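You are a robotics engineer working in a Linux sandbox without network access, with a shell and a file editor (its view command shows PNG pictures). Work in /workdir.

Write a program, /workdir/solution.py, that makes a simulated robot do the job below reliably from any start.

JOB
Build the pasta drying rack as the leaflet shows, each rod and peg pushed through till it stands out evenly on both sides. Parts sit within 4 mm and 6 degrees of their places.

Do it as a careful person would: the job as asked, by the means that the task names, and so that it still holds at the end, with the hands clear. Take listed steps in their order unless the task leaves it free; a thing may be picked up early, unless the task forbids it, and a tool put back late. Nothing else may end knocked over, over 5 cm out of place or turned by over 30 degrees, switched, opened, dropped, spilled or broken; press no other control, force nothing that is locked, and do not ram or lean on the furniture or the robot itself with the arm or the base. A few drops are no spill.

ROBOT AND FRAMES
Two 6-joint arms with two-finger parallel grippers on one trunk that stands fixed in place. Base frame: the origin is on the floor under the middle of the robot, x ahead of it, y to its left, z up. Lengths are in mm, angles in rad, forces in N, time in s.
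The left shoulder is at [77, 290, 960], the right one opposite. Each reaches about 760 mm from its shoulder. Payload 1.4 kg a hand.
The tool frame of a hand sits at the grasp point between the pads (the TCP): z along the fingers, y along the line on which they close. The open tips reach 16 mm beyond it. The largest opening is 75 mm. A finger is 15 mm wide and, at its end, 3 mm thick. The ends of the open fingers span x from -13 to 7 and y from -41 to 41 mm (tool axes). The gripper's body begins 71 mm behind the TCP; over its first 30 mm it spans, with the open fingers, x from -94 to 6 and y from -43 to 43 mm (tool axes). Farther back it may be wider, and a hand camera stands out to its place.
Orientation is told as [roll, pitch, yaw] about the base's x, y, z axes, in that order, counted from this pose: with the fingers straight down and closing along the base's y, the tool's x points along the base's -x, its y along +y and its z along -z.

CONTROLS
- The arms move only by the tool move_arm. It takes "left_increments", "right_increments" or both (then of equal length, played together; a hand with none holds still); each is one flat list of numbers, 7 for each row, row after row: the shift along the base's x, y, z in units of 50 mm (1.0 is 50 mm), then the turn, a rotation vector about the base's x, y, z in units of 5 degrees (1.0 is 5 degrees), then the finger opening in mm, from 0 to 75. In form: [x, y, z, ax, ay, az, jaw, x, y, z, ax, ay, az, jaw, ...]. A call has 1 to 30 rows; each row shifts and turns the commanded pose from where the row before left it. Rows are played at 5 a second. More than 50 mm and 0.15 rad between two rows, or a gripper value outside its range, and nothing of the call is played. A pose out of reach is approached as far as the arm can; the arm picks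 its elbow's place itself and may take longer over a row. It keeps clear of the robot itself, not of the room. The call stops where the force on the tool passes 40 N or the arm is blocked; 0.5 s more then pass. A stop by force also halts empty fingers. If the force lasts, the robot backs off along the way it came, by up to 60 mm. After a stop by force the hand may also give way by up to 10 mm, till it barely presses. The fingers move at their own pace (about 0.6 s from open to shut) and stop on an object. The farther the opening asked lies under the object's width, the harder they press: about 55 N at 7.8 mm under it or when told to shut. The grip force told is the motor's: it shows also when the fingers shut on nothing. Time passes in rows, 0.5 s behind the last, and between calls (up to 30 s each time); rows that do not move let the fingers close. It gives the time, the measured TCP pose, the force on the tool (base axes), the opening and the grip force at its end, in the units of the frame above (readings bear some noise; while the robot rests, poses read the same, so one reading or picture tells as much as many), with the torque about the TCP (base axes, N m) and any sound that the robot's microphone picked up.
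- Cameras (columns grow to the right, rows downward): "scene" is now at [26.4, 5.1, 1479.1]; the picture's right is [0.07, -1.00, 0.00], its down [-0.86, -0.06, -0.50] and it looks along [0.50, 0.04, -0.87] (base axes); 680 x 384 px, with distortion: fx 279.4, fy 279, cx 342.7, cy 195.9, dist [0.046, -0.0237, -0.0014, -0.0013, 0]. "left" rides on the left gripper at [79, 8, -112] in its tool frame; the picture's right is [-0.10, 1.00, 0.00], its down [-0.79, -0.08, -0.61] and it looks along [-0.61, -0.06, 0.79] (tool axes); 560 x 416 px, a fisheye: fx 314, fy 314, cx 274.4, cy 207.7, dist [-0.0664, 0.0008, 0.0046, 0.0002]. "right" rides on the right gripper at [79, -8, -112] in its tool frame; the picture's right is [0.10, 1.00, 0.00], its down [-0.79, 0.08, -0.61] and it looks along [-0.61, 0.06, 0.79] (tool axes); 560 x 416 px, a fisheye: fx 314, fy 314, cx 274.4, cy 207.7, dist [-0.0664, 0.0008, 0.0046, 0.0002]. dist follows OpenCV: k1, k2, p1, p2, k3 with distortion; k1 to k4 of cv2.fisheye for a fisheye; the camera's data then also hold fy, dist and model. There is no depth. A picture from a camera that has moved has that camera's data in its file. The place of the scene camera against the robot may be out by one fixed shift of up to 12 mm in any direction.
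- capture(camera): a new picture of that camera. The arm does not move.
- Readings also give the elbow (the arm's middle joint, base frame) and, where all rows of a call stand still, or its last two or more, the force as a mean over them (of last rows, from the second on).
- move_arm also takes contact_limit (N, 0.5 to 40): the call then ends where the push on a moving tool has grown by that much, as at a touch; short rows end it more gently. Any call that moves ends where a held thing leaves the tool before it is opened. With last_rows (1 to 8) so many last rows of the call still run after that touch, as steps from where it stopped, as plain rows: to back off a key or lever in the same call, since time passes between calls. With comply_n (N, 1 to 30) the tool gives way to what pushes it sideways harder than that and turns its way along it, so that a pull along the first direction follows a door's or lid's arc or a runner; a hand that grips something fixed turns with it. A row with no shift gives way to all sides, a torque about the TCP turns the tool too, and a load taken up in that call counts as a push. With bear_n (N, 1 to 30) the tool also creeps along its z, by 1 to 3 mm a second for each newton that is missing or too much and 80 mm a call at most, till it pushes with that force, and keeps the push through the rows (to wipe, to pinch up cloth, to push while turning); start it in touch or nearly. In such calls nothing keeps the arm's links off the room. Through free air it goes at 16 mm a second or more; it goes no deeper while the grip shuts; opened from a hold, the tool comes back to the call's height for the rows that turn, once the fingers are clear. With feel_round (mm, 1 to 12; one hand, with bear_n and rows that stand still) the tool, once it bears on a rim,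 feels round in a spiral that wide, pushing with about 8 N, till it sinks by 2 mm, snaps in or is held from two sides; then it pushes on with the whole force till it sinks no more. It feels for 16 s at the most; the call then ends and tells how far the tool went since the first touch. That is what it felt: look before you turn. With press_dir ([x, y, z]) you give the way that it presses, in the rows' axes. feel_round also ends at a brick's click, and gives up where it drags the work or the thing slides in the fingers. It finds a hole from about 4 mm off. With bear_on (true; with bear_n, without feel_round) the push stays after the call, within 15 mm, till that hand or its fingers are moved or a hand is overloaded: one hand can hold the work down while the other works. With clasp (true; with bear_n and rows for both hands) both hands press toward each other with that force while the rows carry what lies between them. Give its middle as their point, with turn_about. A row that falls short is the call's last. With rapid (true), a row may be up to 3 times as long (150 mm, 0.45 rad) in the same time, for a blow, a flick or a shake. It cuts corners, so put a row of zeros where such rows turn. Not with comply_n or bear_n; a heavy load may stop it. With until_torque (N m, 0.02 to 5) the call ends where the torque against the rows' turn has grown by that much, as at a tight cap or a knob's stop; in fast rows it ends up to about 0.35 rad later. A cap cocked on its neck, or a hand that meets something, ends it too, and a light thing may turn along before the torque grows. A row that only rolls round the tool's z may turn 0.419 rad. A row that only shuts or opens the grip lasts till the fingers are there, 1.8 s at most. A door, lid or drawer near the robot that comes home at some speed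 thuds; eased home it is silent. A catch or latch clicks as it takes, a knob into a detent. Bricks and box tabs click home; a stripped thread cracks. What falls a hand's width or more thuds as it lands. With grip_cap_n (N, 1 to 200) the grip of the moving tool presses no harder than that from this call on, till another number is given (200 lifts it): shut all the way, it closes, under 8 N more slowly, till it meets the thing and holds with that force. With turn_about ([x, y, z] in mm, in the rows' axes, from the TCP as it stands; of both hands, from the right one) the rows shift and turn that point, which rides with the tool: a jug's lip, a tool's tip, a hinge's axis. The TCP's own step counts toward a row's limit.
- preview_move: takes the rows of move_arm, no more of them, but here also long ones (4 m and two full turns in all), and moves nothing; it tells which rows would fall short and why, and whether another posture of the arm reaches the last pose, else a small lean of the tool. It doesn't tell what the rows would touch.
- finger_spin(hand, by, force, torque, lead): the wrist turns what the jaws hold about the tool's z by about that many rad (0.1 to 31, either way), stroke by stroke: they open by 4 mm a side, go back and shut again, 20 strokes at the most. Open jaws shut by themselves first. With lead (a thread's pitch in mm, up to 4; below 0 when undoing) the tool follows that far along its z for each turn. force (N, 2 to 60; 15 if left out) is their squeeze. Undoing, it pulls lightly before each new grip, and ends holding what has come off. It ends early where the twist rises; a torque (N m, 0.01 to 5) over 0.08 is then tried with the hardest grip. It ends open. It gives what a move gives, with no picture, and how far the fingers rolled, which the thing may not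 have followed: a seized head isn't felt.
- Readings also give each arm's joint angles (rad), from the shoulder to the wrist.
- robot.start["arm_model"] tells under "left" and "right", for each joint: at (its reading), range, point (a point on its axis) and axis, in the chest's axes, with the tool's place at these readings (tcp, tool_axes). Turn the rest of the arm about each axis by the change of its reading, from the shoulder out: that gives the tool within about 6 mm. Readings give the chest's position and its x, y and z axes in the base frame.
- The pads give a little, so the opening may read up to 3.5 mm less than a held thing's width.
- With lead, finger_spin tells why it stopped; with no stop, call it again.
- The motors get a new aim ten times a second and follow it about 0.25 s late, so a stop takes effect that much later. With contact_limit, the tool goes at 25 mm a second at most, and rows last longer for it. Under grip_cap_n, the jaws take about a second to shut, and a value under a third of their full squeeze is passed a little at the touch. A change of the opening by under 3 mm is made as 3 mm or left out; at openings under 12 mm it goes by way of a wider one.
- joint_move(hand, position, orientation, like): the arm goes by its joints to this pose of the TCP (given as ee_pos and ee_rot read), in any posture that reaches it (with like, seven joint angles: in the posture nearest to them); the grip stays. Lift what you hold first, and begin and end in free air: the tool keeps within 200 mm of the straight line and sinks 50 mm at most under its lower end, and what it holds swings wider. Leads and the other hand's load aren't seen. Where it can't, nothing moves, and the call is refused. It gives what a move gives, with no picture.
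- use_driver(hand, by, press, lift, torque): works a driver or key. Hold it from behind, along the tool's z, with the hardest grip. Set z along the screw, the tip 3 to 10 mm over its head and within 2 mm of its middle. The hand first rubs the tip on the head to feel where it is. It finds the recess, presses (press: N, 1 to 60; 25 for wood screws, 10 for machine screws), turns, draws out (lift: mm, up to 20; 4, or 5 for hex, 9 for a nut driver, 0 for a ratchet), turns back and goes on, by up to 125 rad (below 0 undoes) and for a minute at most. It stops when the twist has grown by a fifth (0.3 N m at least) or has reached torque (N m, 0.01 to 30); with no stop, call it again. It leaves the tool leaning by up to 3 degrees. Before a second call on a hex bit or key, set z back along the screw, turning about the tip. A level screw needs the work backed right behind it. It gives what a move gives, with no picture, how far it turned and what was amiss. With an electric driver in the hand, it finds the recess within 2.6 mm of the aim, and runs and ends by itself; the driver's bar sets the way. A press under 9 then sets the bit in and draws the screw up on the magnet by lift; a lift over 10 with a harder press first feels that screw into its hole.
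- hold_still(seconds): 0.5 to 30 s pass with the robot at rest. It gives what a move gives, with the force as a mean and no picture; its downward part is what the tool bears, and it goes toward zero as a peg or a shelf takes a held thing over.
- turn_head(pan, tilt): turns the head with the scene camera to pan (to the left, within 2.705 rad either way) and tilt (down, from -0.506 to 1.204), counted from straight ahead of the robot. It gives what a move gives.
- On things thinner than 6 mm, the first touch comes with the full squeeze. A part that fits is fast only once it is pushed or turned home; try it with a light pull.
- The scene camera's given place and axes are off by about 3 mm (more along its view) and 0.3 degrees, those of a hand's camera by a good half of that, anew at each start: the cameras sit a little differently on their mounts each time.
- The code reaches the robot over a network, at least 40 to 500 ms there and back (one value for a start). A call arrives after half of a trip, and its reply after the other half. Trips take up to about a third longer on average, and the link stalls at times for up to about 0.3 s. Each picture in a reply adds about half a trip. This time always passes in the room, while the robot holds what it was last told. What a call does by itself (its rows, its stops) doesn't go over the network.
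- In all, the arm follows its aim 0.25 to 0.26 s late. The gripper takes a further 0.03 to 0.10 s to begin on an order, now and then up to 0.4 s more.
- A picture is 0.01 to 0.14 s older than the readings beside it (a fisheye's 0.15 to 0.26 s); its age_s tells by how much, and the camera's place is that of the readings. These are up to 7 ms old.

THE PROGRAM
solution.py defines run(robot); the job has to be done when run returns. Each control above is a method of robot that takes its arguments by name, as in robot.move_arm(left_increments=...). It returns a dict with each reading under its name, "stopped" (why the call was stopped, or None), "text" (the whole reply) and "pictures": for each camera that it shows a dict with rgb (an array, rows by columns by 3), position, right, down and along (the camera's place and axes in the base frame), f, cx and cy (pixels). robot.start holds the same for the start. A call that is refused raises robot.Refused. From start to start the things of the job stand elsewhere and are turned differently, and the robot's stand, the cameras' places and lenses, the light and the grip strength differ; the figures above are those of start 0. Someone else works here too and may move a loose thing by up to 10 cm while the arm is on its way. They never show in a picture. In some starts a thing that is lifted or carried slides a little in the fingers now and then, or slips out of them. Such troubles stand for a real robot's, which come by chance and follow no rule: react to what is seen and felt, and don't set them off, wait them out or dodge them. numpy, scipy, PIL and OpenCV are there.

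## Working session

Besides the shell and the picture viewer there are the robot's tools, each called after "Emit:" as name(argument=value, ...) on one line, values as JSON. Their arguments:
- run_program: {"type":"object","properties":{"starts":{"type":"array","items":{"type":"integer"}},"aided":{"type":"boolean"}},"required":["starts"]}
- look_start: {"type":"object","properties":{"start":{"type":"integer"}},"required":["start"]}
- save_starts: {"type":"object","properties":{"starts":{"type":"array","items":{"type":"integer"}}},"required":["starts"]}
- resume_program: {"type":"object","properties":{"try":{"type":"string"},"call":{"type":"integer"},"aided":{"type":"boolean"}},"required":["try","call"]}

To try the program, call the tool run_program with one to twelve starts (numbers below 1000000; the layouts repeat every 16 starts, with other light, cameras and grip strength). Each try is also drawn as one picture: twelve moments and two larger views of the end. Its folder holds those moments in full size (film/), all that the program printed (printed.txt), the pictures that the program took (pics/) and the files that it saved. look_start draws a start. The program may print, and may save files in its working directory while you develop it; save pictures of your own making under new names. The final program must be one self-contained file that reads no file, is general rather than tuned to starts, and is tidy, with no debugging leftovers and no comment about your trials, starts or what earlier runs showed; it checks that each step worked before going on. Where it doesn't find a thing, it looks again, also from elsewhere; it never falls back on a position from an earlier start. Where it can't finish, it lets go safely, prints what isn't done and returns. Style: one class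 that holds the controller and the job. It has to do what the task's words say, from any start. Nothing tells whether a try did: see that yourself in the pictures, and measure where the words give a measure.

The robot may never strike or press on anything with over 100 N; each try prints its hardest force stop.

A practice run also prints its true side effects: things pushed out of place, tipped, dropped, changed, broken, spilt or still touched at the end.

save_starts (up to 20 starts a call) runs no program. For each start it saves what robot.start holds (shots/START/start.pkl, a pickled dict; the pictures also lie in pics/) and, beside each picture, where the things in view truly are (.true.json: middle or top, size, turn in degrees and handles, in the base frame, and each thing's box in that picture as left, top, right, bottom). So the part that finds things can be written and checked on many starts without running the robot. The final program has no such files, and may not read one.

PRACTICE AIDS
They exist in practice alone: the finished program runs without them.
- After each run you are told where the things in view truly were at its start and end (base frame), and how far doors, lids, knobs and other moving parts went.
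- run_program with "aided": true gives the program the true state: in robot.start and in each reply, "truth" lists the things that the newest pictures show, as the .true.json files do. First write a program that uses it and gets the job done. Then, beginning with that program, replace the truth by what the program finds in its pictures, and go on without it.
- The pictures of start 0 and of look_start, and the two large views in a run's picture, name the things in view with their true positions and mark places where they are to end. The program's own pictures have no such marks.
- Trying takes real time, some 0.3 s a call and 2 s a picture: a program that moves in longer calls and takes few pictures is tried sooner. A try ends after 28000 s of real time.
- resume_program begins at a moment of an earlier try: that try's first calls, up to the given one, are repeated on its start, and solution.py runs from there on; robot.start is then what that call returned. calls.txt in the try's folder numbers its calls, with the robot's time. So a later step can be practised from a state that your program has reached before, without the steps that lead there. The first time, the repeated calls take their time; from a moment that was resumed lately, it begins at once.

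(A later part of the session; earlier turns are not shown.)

```bash
cd /workdir && ls && wc -l src/*.py && ls runs | tail -20 && df -h . | tail -1 && cat solution.py
```

```text
dev
pics
runs
shots
solution.py
src
src_027
start0
  472 src/a_geometry.py
   75 src/b_head.py
  301 src/c_filter.py
  138 src/d_search.py
  108 src/d_seeing.py
  183 src/e_motion.py
  194 src/f_holding.py
  221 src/g_fitting.py
  137 src/h_job.py
 1829 total
014_start0
015_start0
016_start0
017_start0
018_start0
019_start0
020_start0
021_start0
022_start0
023_start0
024_start0
025_start0
026_start0
027_start33
027_start34
027_start35
028_start36
028_start37
028_start38
028_start41
/dev/vda        252G  5.3G   76G   7% /
import sys; sys.path.insert(0,'/workdir/dev')
from harness import *
def run(robot):
    def go():
        c=Dev(Bot(robot)); c.quiet=True; c.build()
    full(go)
```

```bash
cd /workdir && cat src/a_geometry.py src/b_head.py
```

```text
"""Builds the pasta drying rack: two uprights, the top beam, two locking pegs, five rods.

The arms' own readings are far coarser than the fits, so one Kalman filter holds the poses of
all parts and the errors of arms and cameras. It is fed with the parts' edges in the pictures
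of all three cameras, and every fit is aimed, made and checked through it.
Lengths are in mm, angles in rad unless a name or a comment says degrees.
"""
from collections import namedtuple
from itertools import product
from types import SimpleNamespace

import cv2
import numpy as np
from scipy.ndimage import binary_erosion, binary_opening, gaussian_filter1d
from scipy.sparse.csgraph import dijkstra
from scipy.spatial import ConvexHull
from scipy.spatial.distance import cdist
from scipy.spatial.transform import Rotation

HANDS = ("left", "right")
OTHER = {"left": "right", "right": "left"}
EX, EY, EZ = np.eye(3)
DEG = np.pi / 180
Match = namedtuple("Match", "share length ends")

# The kit. All parts have the axes of the finished rack: x along the beam, y along the rods, z up.
TABLE_Z = 740.0  # first guess, refined by the filter
WORK_AREA = ((130.0, -720.0), (900.0, 720.0))
KIT = {"base": 1, "beam": 1, "upright": 2, "rod": 5, "peg": 2}
NAMES = [kind if count == 1 else f"{kind} {k}" for kind, count in KIT.items() for k in range(count)]
MORTISE_X = 112.0
ROD_PITCH = 38.0
FOOT_Z, SHOULDER_Z, PEG_HOLE_Z, TOP_Z = -102.0, 68.0, 102.6, 122.0  # on an upright
UPRIGHT_Z, BEAM_Z = 113.0, 195.0  # their middles over the base's middle
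ROUND = {"rod": (6.0, 130.0), "peg": (5.0, 35.0)}  # radius, half length
# How each part goes in, in its own axes: the way, how far from the rim to home, the longest push, its leading tips.
SEATS = {
    "upright": SimpleNamespace(way=-EZ, deep=20.0, step=20.0, tips=np.array([-TOP_Z * EZ])),
    "beam": SimpleNamespace(way=-EZ, deep=54.0, step=20.0, tips=np.array([(MORTISE_X, 0, -14), (-MORTISE_X, 0, -14)])),
    "peg": SimpleNamespace(way=EY, deep=46.0, step=18.0, tips=np.array([35 * EY])),
    "rod": SimpleNamespace(way=EY, deep=150.0, step=36.0, tips=np.array([130 * EY])),
}
# The leaflet's steps: each part and its place along the base, the far ones first.
STEPS = [("upright", MORTISE_X), ("upright", -MORTISE_X), ("beam", 0), ("peg", MORTISE_X), ("peg", -MORTISE_X)]
STEPS += [("rod", ROD_PITCH * hole) for hole in (2, 1, 0, -1, -2)]

# The arm. Joints: heading, shoulder, elbow, wrist pitch, wrist side, roll.
JOINT_LOW = np.array([-2.5, -1.536, 0.035, -1.536, -1.536, -2.059])
JOINT_HIGH = np.array([2.5, 2.059, 3.054, 1.536, 1.536, 2.059])
JOINT_LEVER = np.array([550.0, 550, 450, 280, 220, 160])  # about how far the hand goes for each rad
UPPER_ARM, FOREARM, WRIST = 264.0, np.array([245.0, 0, 60]), 74.0
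WRIST_TO_TCP = np.array([166.3, 0, -44.0])
TOOL_ON_WRIST = np.array([[0, 0, 1.0], [0, 1, 0], [-1, 0, 0]])
FINGERS_DOWN = np.diag([-1.0, 1, -1])
PINCH = 8 * EZ  # where the pads bear on a part, in the tool's axes


def unit(v):
    v = np.asarray(v, float)
    return v / np.maximum(np.linalg.norm(v, axis=-1, keepdims=True), 1e-12)


def turn(vector):
    """The rotation matrix of a rotation vector."""
    return cv2.Rodrigues(np.asarray(vector, float))[0]


def turn_of(matrix):
    """The rotation vector of a rotation matrix or a pose."""
    return Rotation.from_matrix(matrix[:3, :3]).as_rotvec()


def frame(at=(0, 0, 0), axes=None):
    pose = np.eye(4)
    pose[:3, 3] = at
    if axes is not None:
        pose[:3, :3] = axes
    return pose


def inverse(pose):
    return frame(-pose[:3, :3].T @ pose[:3, 3], pose[:3, :3].T)


def carry(pose, points):
    return np.asarray(points, float) @ pose[:3, :3].T + pose[:3, 3]


def shifted(pose, by):
    return frame(by) @ pose


def nudge(step):
    """The pose of a small shift and turn, given as six numbers."""
    return frame(step[:3], turn(step[3:]))


def offset(pose):
    return np.r_[pose[:3, 3], turn_of(pose)]


def blend(start, end, share):
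    """The pose at a share of the straight way between two poses."""
    rotation = turn(share * turn_of(end[:3, :3] @ start[:3, :3].T)) @ start[:3, :3]
    return frame(start[:3, 3] + share * (end[:3, 3] - start[:3, 3]), rotation)


def adjoint(pose):
    """Maps a small motion in a pose's own axes to the same motion in its parent's."""
    matrix = np.zeros((6, 6))
    matrix[:3, :3] = matrix[3:, 3:] = pose[:3, :3]
    matrix[:3, 3:] = np.cross(pose[:3, 3], pose[:3, :3].T).T
    return matrix


def tool_axes(heading, lean, roll=0.0):
    """Fingers down, leaned toward a heading, and rolled about themselves."""
    return turn(EZ * heading) @ turn(-EY * lean) @ turn(EZ * roll) @ FINGERS_DOWN


def arm_root(hand):
    return np.array([60.0, 300.0 if hand == "left" else -300.0, 960.0])


def arm_chain(hand, joints):
    """The tool's pose, and a point and the axis of each joint."""
    axes = (EZ, EY, EY, EY, EZ, EX)
    links = (20 * EX, UPPER_ARM * EZ, FOREARM, WRIST * EX, 0 * EX, WRIST_TO_TCP)
    angles = joints - np.array([0, 0, np.pi / 2, 0, 0, 0])
    rotation, point, points, directions = np.eye(3), arm_root(hand), [], []
    for axis, link, angle in zip(axes, links, angles):
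        points.append(point)
        directions.append(rotation @ axis)
        rotation = rotation @ turn(axis * angle)
        point = point + rotation @ link
    return frame(point, rotation @ TOOL_ON_WRIST), np.array(points), np.array(directions)


def arm_pose(hand, joints):
    return arm_chain(hand, joints)[0]


def link_centres(hand, joints):
    """Centres of balls that fill the upper arm (six), the forearm, the wrist and the motor on top of it."""
    (_, shoulder, elbow, bend, wrist, _), axes = arm_chain(hand, joints)[1:]
    bulge = elbow + 40 * unit(np.cross(bend - elbow, axes[2]))
    return np.vstack([np.linspace(shoulder, elbow, 6), np.linspace(bulge, bend, 7), (bend + wrist) / 2, wrist, wrist + 62 * axes[4]])


def arm_joints(hand, pose):
    """Joint angles for a pose or a stack of poses, and by how much the arm could reach farther."""
    rotation = pose[..., :3, :3] @ TOOL_ON_WRIST.T
    x, y, z = np.moveaxis(pose[..., :3, 3] - rotation @ WRIST_TO_TCP - arm_root(hand), -1, 0)
    heading = np.arctan2(y, x)
    cos, sin = np.cos(heading)[..., None], np.sin(heading)[..., None]
    ahead, aside = cos * rotation[..., 0, :] + sin * rotation[..., 1, :], cos * rotation[..., 1, :] - sin * rotation[..., 0, :]
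    pitch = np.arctan2(-rotation[..., 2, 0], ahead[..., 0])
    out, up = np.hypot(x, y) - 20 - WRIST * np.cos(pitch), z + WRIST * np.sin(pitch)
    a, b, span = UPPER_ARM, np.linalg.norm(FOREARM), np.hypot(out, up)
    shoulder = np.arctan2(out, up) - np.arccos(np.clip((a * a + span * span - b * b) / (2 * a * span), -1, 1))
    elbow = np.arccos(np.clip((span * span - a * a - b * b) / (2 * a * b), -1, 1)) + np.arctan2(FOREARM[2], FOREARM[0])
    bend = (pitch - shoulder - elbow + 1.5 * np.pi) % (2 * np.pi) - np.pi
    side, roll = np.arcsin(np.clip(aside[..., 0], -1, 1)), np.arctan2(-aside[..., 2], aside[..., 1])
    return np.stack([heading, shoulder, elbow, bend, side, roll], -1), a + b - span


def camera_pose(picture):
    u, _, v = np.linalg.svd(np.array([picture["right"], picture["down"], picture["along"]], float).T)
    return frame(picture["position"], u @ v)


def project(picture, points):
    """Pixels of points given in the camera's axes."""
    x, y, z = np.moveaxis(points, -1, 0)
    k = picture["dist"]
    if picture["model"] == "fisheye":
        radius = np.maximum(np.hypot(x, y), 1e-9)
        angle = np.arctan2(radius, z)
        s = np.minimum(angle * angle, 1.5)
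        scale = angle * (1 + s * (k[0] + s * (k[1] + s * (k[2] + s * k[3])))) / radius
        u, v = x * scale, y * scale
    else:
        a, b = x / np.maximum(z, 1), y / np.maximum(z, 1)
        s = np.minimum(a * a + b * b, 2.5)
        scale = 1 + s * (k[0] + s * (k[1] + s * k[4]))
        u = a * scale + 2 * k[2] * a * b + k[3] * (s + 2 * a * a)
        v = b * scale + k[2] * (s + 2 * b * b) + 2 * k[3] * a * b
    return np.stack([picture["f"] * u + picture["cx"], picture["fy"] * v + picture["cy"]], -1)


def in_view(picture, pixels, border=6):
    height, width = picture["rgb"].shape[:2]
    u, v = pixels[..., 0], pixels[..., 1]
    inside = (u > border) & (v > border) & (u < width - 1 - border) & (v < height - 1 - border)
    if picture["model"] == "fisheye":
        inside &= np.hypot(u - picture["cx"], v - picture["cy"]) < 305 - border
    return inside


def colours_at(image, pixels):
    pixels = pixels.astype(np.float32)
    return cv2.remap(image, pixels[..., 0], pixels[..., 1], cv2.INTER_LINEAR, borderMode=cv2.BORDER_REPLICATE)


def warmth(colours):
    """Above 0.1 on wood, about 0 on the robot, below 0 on the table."""
    return (colours[..., 0] - colours[..., 2]) / (colours[..., 0] + colours[..., 2] + 20)


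def solid(points):
    """The planes of the convex hull of points; inside, all give values below 0."""
    return np.unique(ConvexHull(np.array(points, float)).equations.round(6), axis=0)


def corners(low, high):
    return np.array(list(product(*zip(low, high))), float)


def moved_solid(pose, planes):
    normals = planes[:, :3] @ pose[:3, :3].T
    return np.c_[normals, planes[:, 3] - normals @ pose[:3, 3]]


def hides(planes, eye, points, margin):
    """Whether a solid, grown by a margin, lies between the eye and each point."""
    start = planes[:, :3] @ eye + planes[:, 3] - margin
    rate = (points - eye) @ planes[:, :3].T
    rate[np.abs(rate) < 1e-9] = 1e-9
    share = -start / rate
    enter, leave = np.where(rate < 0, share, 0).max(1), np.where(rate > 0, share, 1).min(1)
    return enter < np.minimum(leave, 1)


def straight_edge(start, end, face, other, kind="box", step=4.0):
    """Samples of an edge, a row each: point, direction, both faces' normals, length, kind."""
    start, end = np.array(start, float), np.array(end, float)
    length = np.linalg.norm(end - start)
    count = max(2, int(round((length - 2) / step)))
    shares = (1 + (np.arange(count) + 0.5) * (length - 2) / count) / length
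    code = ("box", "rim", "outline").index(kind)
    return [np.r_[start + s * (end - start), unit(end - start), face, other, length / count, code] for s in shares]


def box_edges(low, high, keep=lambda point: True):
    rows, bounds = [], np.array([low, high], float)
    for axis, i, j in product(range(3), (0, 1), (0, 1)):
        u, v = (axis + 1) % 3, (axis + 2) % 3
        ends = bounds.copy()
        ends[:, u], ends[:, v] = bounds[i, u], bounds[j, v]
        rows += straight_edge(*ends, np.eye(3)[u] * (2 * i - 1), np.eye(3)[v] * (2 * j - 1))
    return [row for row in rows if keep(row[:3])]


def mortise_edges(half_height):
    rows = []
    for x, side, wall in product((-MORTISE_X, MORTISE_X), (-1, 1), (EX, EY, -EX, -EY)):
        middle, along = np.array([x, 0, side * half_height]) + 11.3 * wall, 11.3 * np.cross(EZ, wall)
        rows += straight_edge(middle - along, middle + along, side * EZ, -wall, "rim", 2.5)
    return rows


def ring_edges(middle, radius, face, other, code):
    """Samples of a circle about y; face and other give the normals as (radial, axial)."""
    rows = []
    for angle in np.arange(16) * np.pi / 8:
        out = np.array([np.cos(angle), 0, np.sin(angle)])
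        normals = [unit(n[0] * out + n[1] * EY) for n in (face, other)]
        rows.append(np.r_[middle + radius * out, np.cross(EY, out), *normals, radius * np.pi / 8, code])
    return rows


def make_shape(boxes, edges=(), solids=None):
    """A shape: its edges, its convex solids, and points all over its surface with their normals."""
    skin = []
    for (low, high), axis, side in product(boxes, range(3), (0, 1)):
        ticks = [np.linspace(a, b, int((b - a) // 9) + 2) for a, b in zip(low, high)]
        ticks[axis] = [(low, high)[side][axis]]
        skin += [np.r_[point, np.eye(3)[axis] * (2 * side - 1)] for point in product(*ticks)]
    skin = np.array(skin)
    return SimpleNamespace(edges=np.array(edges).reshape(-1, 14), skin=skin[:, :3], normals=skin[:, 3:],
                           solids=solids or [solid(corners(*box)) for box in boxes],
                           radius=np.linalg.norm(skin[:, :3], axis=1).max())


def round_shape(radius, half):
    edges = []
    for side in (-1, 1):
        edges += ring_edges(EY * side * (half - 1.5), radius, (1, 0), (1, side), 2)
        edges += ring_edges(EY * side * half, radius - 1.5, (0, side), (1, side), 2)
    prism = [(radius * np.cos(a), y, radius * np.sin(a)) for a in np.arange(12) * np.pi / 6 for y in (-half, half)]
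    inner = radius * 0.75
    return make_shape([((-inner, -half, -inner), (inner, half, inner))], edges, [solid(prism)])


def rest_shape(half_x, half_y, rail_y, height):
    """A plate with two rails."""
    rails = [((-half_x, y - 4, -3), (half_x, y + 4, height - 3)) for y in (-rail_y, rail_y)]
    return make_shape([((-half_x, -half_y, -3), (half_x, half_y, 3))] + rails)


def kit_shapes():
    base, beam = ((-140, -75, -11), (140, 75, 11)), ((-135, -20, -14), (135, 20, 14))
    body, tenons = ((-18, -11, FOOT_Z), (18, 11, SHOULDER_Z)), ((-11, -11, -TOP_Z), (11, 11, TOP_Z))
    beam_edges = box_edges(*beam) + mortise_edges(14)
    upright_edges = box_edges(*body, keep=lambda p: abs(p[0]) > 11.5)
    upright_edges += box_edges(*tenons, keep=lambda p: abs(p[2]) < TOP_Z - 3 and not FOOT_Z - 1 < p[2] < SHOULDER_Z + 1)
    for out, end in product((EX, EY, -EX, -EY), (EZ, -EZ)):
        along, chamfer = np.cross(EZ, out), unit(out + end)
        for reach, z, face in ((9, TOP_Z, end), (11, TOP_Z - 2, out)):
            middle = reach * out + z * end
            upright_edges += straight_edge(middle - reach * along, middle + reach * along, face, chamfer, "outline", 3)
    for side in (-1, 1):
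        upright_edges += ring_edges(np.array([0, 11 * side, PEG_HOLE_Z]), 5.3, (0, side), (-1, 0), 1)
        for hole in range(-2, 3):
            beam_edges += ring_edges(np.array([hole * ROD_PITCH, 20 * side, 0]), 6.3, (0, side), (-1, 0), 1)
    return {
        "base": make_shape([base], box_edges(*base) + mortise_edges(11)),
        "beam": make_shape([beam], beam_edges),
        "upright": make_shape([body, tenons], upright_edges),
        "rod": round_shape(*ROUND["rod"]),
        "peg": round_shape(*ROUND["peg"]),
        "rod rest": rest_shape(95, 82, 78, 22),
        "peg rest": rest_shape(40, 34, 22, 21),
    }


def finger_corners(side):
    outline = [(7, 0, 16), (7, 3, 16), (-8, 0, 16), (-8, 3, 16), (7, 0, -71), (7, 24, -71), (7, 24, -52),
               (-72, 0, -71), (-72, 22, -71)]
    return np.array(outline, float) * (1, side, 1)


def finger_skin(side):
    ends = finger_corners(side)
    return np.vstack([np.linspace(ends[a], ends[b], 10) for a, b in ((0, 4), (1, 6), (2, 7), (3, 8))])


def depth_in(kind, points):
    """How far points lie outside a shape (below 0: inside)."""
    return np.min([(points @ planes[:, :3].T + planes[:, 3]).max(-1) for planes in SHAPES[kind].solids], 0)


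def top_view(picture, view, height, cell, low, high):
    """A picture laid out on a level plane: the cells' places, and their colours (0 where it shows nothing)."""
    x, y = np.meshgrid(np.arange(low[0], high[0], cell), np.arange(low[1], high[1], cell), indexing="ij")
    places = np.stack([x, y, np.full_like(x, height)], -1)
    local = carry(inverse(view), places)
    pixels = project(picture, local)
    shown = in_view(picture, pixels, 1) & (local[..., 2] > 0)
    return places, colours_at(picture["rgb"].astype(np.float32), pixels) * shown[..., None]


def largest_patch(mask):
    count, labels, stats, _ = cv2.connectedComponentsWithStats(mask.astype(np.uint8))
    return labels == 1 + stats[1:, cv2.CC_STAT_AREA].argmax() if count > 1 else mask


def outline_filled(mask):
    filled = np.zeros(mask.shape, np.uint8)
    if mask.any():
        cv2.fillConvexPoly(filled, cv2.convexHull(cv2.findNonZero(mask.astype(np.uint8))), 1)
    return filled > 0


def table_and_leaflet(colours):
    """Which cells of a top view show the table with what lies on it, and which the leaflet."""
    blue = (warmth(colours) < -0.05) & (colours[..., 2] > 55)
    table = outline_filled(binary_opening(blue, iterations=5))
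    level = np.median(colours[blue & table, 2]) if table.any() else 255
    leaflet = outline_filled(largest_patch(binary_opening(table & (colours.min(-1) > 1.05 * level), iterations=2)))
    return table & ~leaflet, leaflet


def likeness(kind, lie, colours, table):
    """From 0 to 1, how much each colour of a top view is like that of a part's lit top."""
    red, green, blue = np.moveaxis(colours, -1, 0)
    wooden = np.clip(warmth(colours) * 8, 0, 1) * table
    if kind == "rod":
        return wooden * np.clip(2 * (green / np.median(green[table]) - 1), 0, 1)
    if kind == "peg" and lie == 0:
        hue = (green - blue) / np.maximum(red - blue, 10)
        return wooden * np.clip(5 * (np.percentile(hue[wooden >= wooden.max()], 70) - hue), 0, 1)
    if kind.startswith("peg"):
        return wooden
    return wooden * np.clip(3.3 * (red / np.percentile(red[wooden >= wooden.max()], 60) - 0.6), 0, 1)


def stencil(kind, axes, cell):
    """Weights that give 1 on the top view of a part and 0 on anything even."""
    ticks = np.arange(-int(SHAPES[kind].radius / cell) - 6, int(SHAPES[kind].radius / cell) + 7) * cell
    points = np.stack(np.meshgrid(ticks, ticks, [0.0], indexing="ij"), -1)[:, :, 0] @ axes
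    depth = depth_in(kind, points)
    from_hole = np.min([np.abs(points - middle).max(-1) - radius for middle, axis, radius in HOLES.get(kind, ())
                        if abs(axes[2] @ axis) > 0.5] + [np.full(depth.shape, 99)], 0)
    inside, around = (depth < -0.7) & (from_hole > 1), (depth > 1) & (depth < 9)
    weights = inside / inside.sum() - around / around.sum()
    if (from_hole < 0).any():
        hole, rim = from_hole < 0, inside & (from_hole < 10)
        weights = 0.75 * weights + 0.25 * (rim / rim.sum() - hole / hole.sum())
    return weights.astype(np.float32)


def grips(kind, by_end=False):
    """Ways to hold a part, but for its symmetries: the tool's pose in its axes, the width gripped, a rating.
    The pads cross the part's long axis at a place, lean along it, and reach past it by a depth."""
    if kind == "upright":
        sides = [(EX, -EY, EZ, 36, (7, 16)), (EY, -EX, EZ, 22, (14, 22))]
        angles, places = range(-60, 61, 15), (-65, -35, -5, 25, 50)
    elif kind == "beam":
        sides, angles, places = [(EY, -EZ, EX, 40, (9,))], range(0, 61, 10), range(-75, 76, 25)
    elif kind == "rod":
        sides, angles, places = [(EX, -EZ, EY, 12, (9, 5))], range(-45, 46, 15), (-50, -105)
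    else:
        sides, angles, places = [(EX, -EZ, EY, 10, (8, 5))], range(-40, 41, 10), (-29, -32) if by_end else (-3, 1)
    found = []
    for (close, into, along, width, depths), angle, place, flip in product(sides, angles, places, (1, -1)):
        cos, sin = np.cos(angle * DEG), np.sin(angle * DEG)
        toward = cos * into + sin * along
        for depth in depths:
            uncovered = max(15 - depth / max(abs(sin), 0.01), 0) / cos
            at = (place + np.sign(sin) * uncovered / 2) * along + ((depth - 7.5 * abs(sin)) / cos - 16) * toward
            axes = np.c_[np.cross(flip * close, toward), flip * close, toward]
            rating = depth / (1.5 if kind in ROUND else 4) - abs(place) / (10 if kind == "beam" else 25) - (angle / 30) ** 2
            found.append(SimpleNamespace(pose=frame(at, axes), width=width, rating=rating))
    return found


def swivelled(load, axes):
    """The pose in the tool's axes of a held part, turned between the pads to other axes."""
    return frame(PINCH - axes @ carry(inverse(load), PINCH), axes)


def symmetries(kind):
    rolls = np.arange(0, 360, 10) * DEG if kind in ROUND else [0]
    return np.array([frame(axes=turn(EZ * half) @ turn(EY * roll)) for half in (0, np.pi) for roll in rolls])


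def nearest_twin(kind, pose):
    """The symmetry of a part that is nearest to a pose."""
    twin = frame(axes=turn(EZ * (np.pi if pose[1, 1] < 0 else 0)))
    rest = inverse(twin) @ pose
    return twin @ frame(axes=turn(EY * np.arctan2(rest[0, 2], rest[0, 0]) * (kind in ROUND)))


def parking_pose(hand):
    """Out of the way and out of the head camera's view of the kit."""
    return frame((300, 480 if hand == "left" else -480, 1020), tool_axes(0, 10 * DEG))


SHAPES = kit_shapes()
MORTISES = [(EX * x, EZ, 10) for x in (-MORTISE_X, MORTISE_X)]
HOLES = {"base": MORTISES, "upright": [(EZ * PEG_HOLE_Z, EY, 4.5)],
         "beam": MORTISES + [(EX * ROD_PITCH * k, EY, 5) for k in range(-2, 3)]}
# How each part can lie, the usual way first: its axes, and the heights of its middle and its top over the table.
LIES = {
    "base": [(np.eye(3), 11, 22)],
    "beam": [(np.eye(3), 14, 28), (turn(EX * np.pi / 2), 20, 40)],
    "upright": [(np.c_[EY, EZ, EX], 11, 22), (np.c_[EZ, -EY, EX], 18, 36)],
    "rod": [(np.eye(3), 22, 22), (np.eye(3), 6, 6)],
    "peg": [(np.eye(3), 21, 21), (np.eye(3), 5, 5)],
    "peg rest": [(np.eye(3), 3, 10)],
}
FINGERS = {side: solid(finger_corners(side)) for side in (-1, 1)}
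PALM = make_shape((
    ((-94, -44, -92), (7, 44, -63)),  # the plate that the fingers run on
    ((-76, -32, -200), (-12, 32, -92)),  # the motors
    ((-12, -14, -130), (70, 14, -108)),  # the camera's stalk
))
CAMERA_BOX = make_shape([((-16, -16, -28), (16, 16, 2))])  # in the camera's axes
LINK_RADIUS = 45.0
SHOULDER_ROOM = 105.0  # what an upper arm needs round its root to turn
PLATFORM = make_shape([((150, -420, 860), (190, 420, 900))]).skin[::5]  # the front edge of the robot's stand

# The filter's idea of the arms.
JOINT_OFFSET = np.array([0.01, 0.01, 0.012, 0.06, 0.04, 0.06])
JOINT_PLAY = np.array([0.0005, 0.0007, 0.0007, 0.0015, 0.0015, 0.0015])
TOOL_WANDER = np.array([0.9, 0.9, 0.9, 0.2, 0.2, 0.2])
FRICTION_LAG = np.array([4, 14, 9, 9, 9, 8]) / 1000  # how far a moving joint trails its aim
RUN_UP = np.array([8, 18, 18, 18, 10, 10]) / 1000  # the way after which a joint stops repeatably
PLAY = {"upright": 20, "beam": 20, "rod": 16, "peg": 12}  # how much wider than a part the fingers open
MARGIN = {"upright": 6, "beam": 6, "rod": 6, "peg": 2.5}  # the least room for the fingers at a part's place
SPOT_SCORE = {"base": (0.6,), "beam": (0.68, 0.62), "upright": (0.62, 0.62), "rod": (0.48, 0.48), "peg": (0.45, 0.72)}
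FOUND_SHARE = {"base": 0.55, "beam": 0.55, "upright": 0.55, "rod": 0.55, "peg": 0.45}  # of the expected edges
TURN_LEVER = np.array([1, 1, 1, 40.0, 40, 40])  # weighs turns against shifts
PEG_REGRIP = 32.0  # how far short of home a peg that is held at its middle has to be let go
PEG_SAG = 5 * DEG
FIRST_SLACK = {"upright": 2.3, "beam": 1.6, "rod": 1.9, "peg": 1.9}  # how near home a part has to be seen
LAST_SLACK = {**FIRST_SLACK, "rod": 2.9, "peg": 2.9}
MOST_TROUBLES = 8  # with one step
LIGHT_GRIP = 8  # N
SHORT = "a row fell short"


class Trouble(Exception):
    """A step did not work."""


class Lost(Trouble):
    """Parts are not where the filter has them."""

    def __init__(self, names, sign="cannot be seen"):
        super().__init__(f"the {' and the '.join(names)} {sign} in the expected place")
        self.names = names


class RackBuilder:
    """The controller and the job."""

    def __init__(self, robot):
        self.robot, self.reading = robot, robot.start
        self.random = np.random.default_rng(0)
        self.frames, self.arms, self.cov = {}, {}, np.zeros((0, 0))
        self.rests, self.leaflet, self.picture, self.fits = {}, np.zeros((0, 3)), None, {}
        self.slots = [SimpleNamespace(kind=kind, x=x, part=None, twin=np.eye(4), done=False, troubles=0)
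                      for kind, x in STEPS]
        self.add_frame("table", None, frame((0, 0, TABLE_Z)), (0, 0, 3, 0, 0, 0))
        for hand in HANDS:
            self.add_arm(hand)

    def add_arm(self, hand):
        """Takes an arm into the filter. Its readings are least off with the fingers down, ahead of the shoulder."""
        tool, gap = self.read_tool(hand), self.reading[hand + "_finger_gap"]
        usual = frame(arm_root(hand) + (330, 0, -100), FINGERS_DOWN)
        arm = self.arms[hand] = SimpleNamespace(
            span=self.add_states(6), errors=np.zeros(6), joints=arm_joints(hand, usual)[0],
            command=tool, drag=np.zeros(6), gap=gap, jaw=float(np.clip(gap, 0, 75)), squeeze=200, holds=None, width=0,
            trail=[])
        self.cov[arm.span, arm.span] = np.diag(JOINT_OFFSET ** 2)
        self.add_frame(hand + " root", None, np.eye(4), np.zeros(6))
        self.loosen(hand + " root", (30, 30, 30, 0.4, 0.9, 0.4), about=arm_root(hand))
        self.add_frame(hand, hand + " root", np.eye(4), np.zeros(6))
        self.assume(hand, "table", inverse(self.pose("table")) @ usual, (4, 4, 4, None, None, None))
        self.loosen(hand, TOOL_WANDER)
        arm.joints = arm_joints(hand, tool)[0]
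        mount = inverse(tool) @ camera_pose(self.reading["pictures"][hand])
        self.add_frame(hand + " camera", hand, mount, (1.5, 1.5, 1.5, 0.2, 0.2, 0.2))

    def read_tool(self, hand):
        axes = Rotation.from_euler("xyz", self.reading[hand + "_ee_rot"]).as_matrix() @ FINGERS_DOWN
        return frame(self.reading[hand + "_ee_pos"], axes)

    def take_reading(self, reply):
        self.reading = reply
        for hand in HANDS:
            self.follow_arm(hand, arm_joints(hand, self.read_tool(hand))[0])
            self.arms[hand].gap = reply[hand + "_finger_gap"]
```

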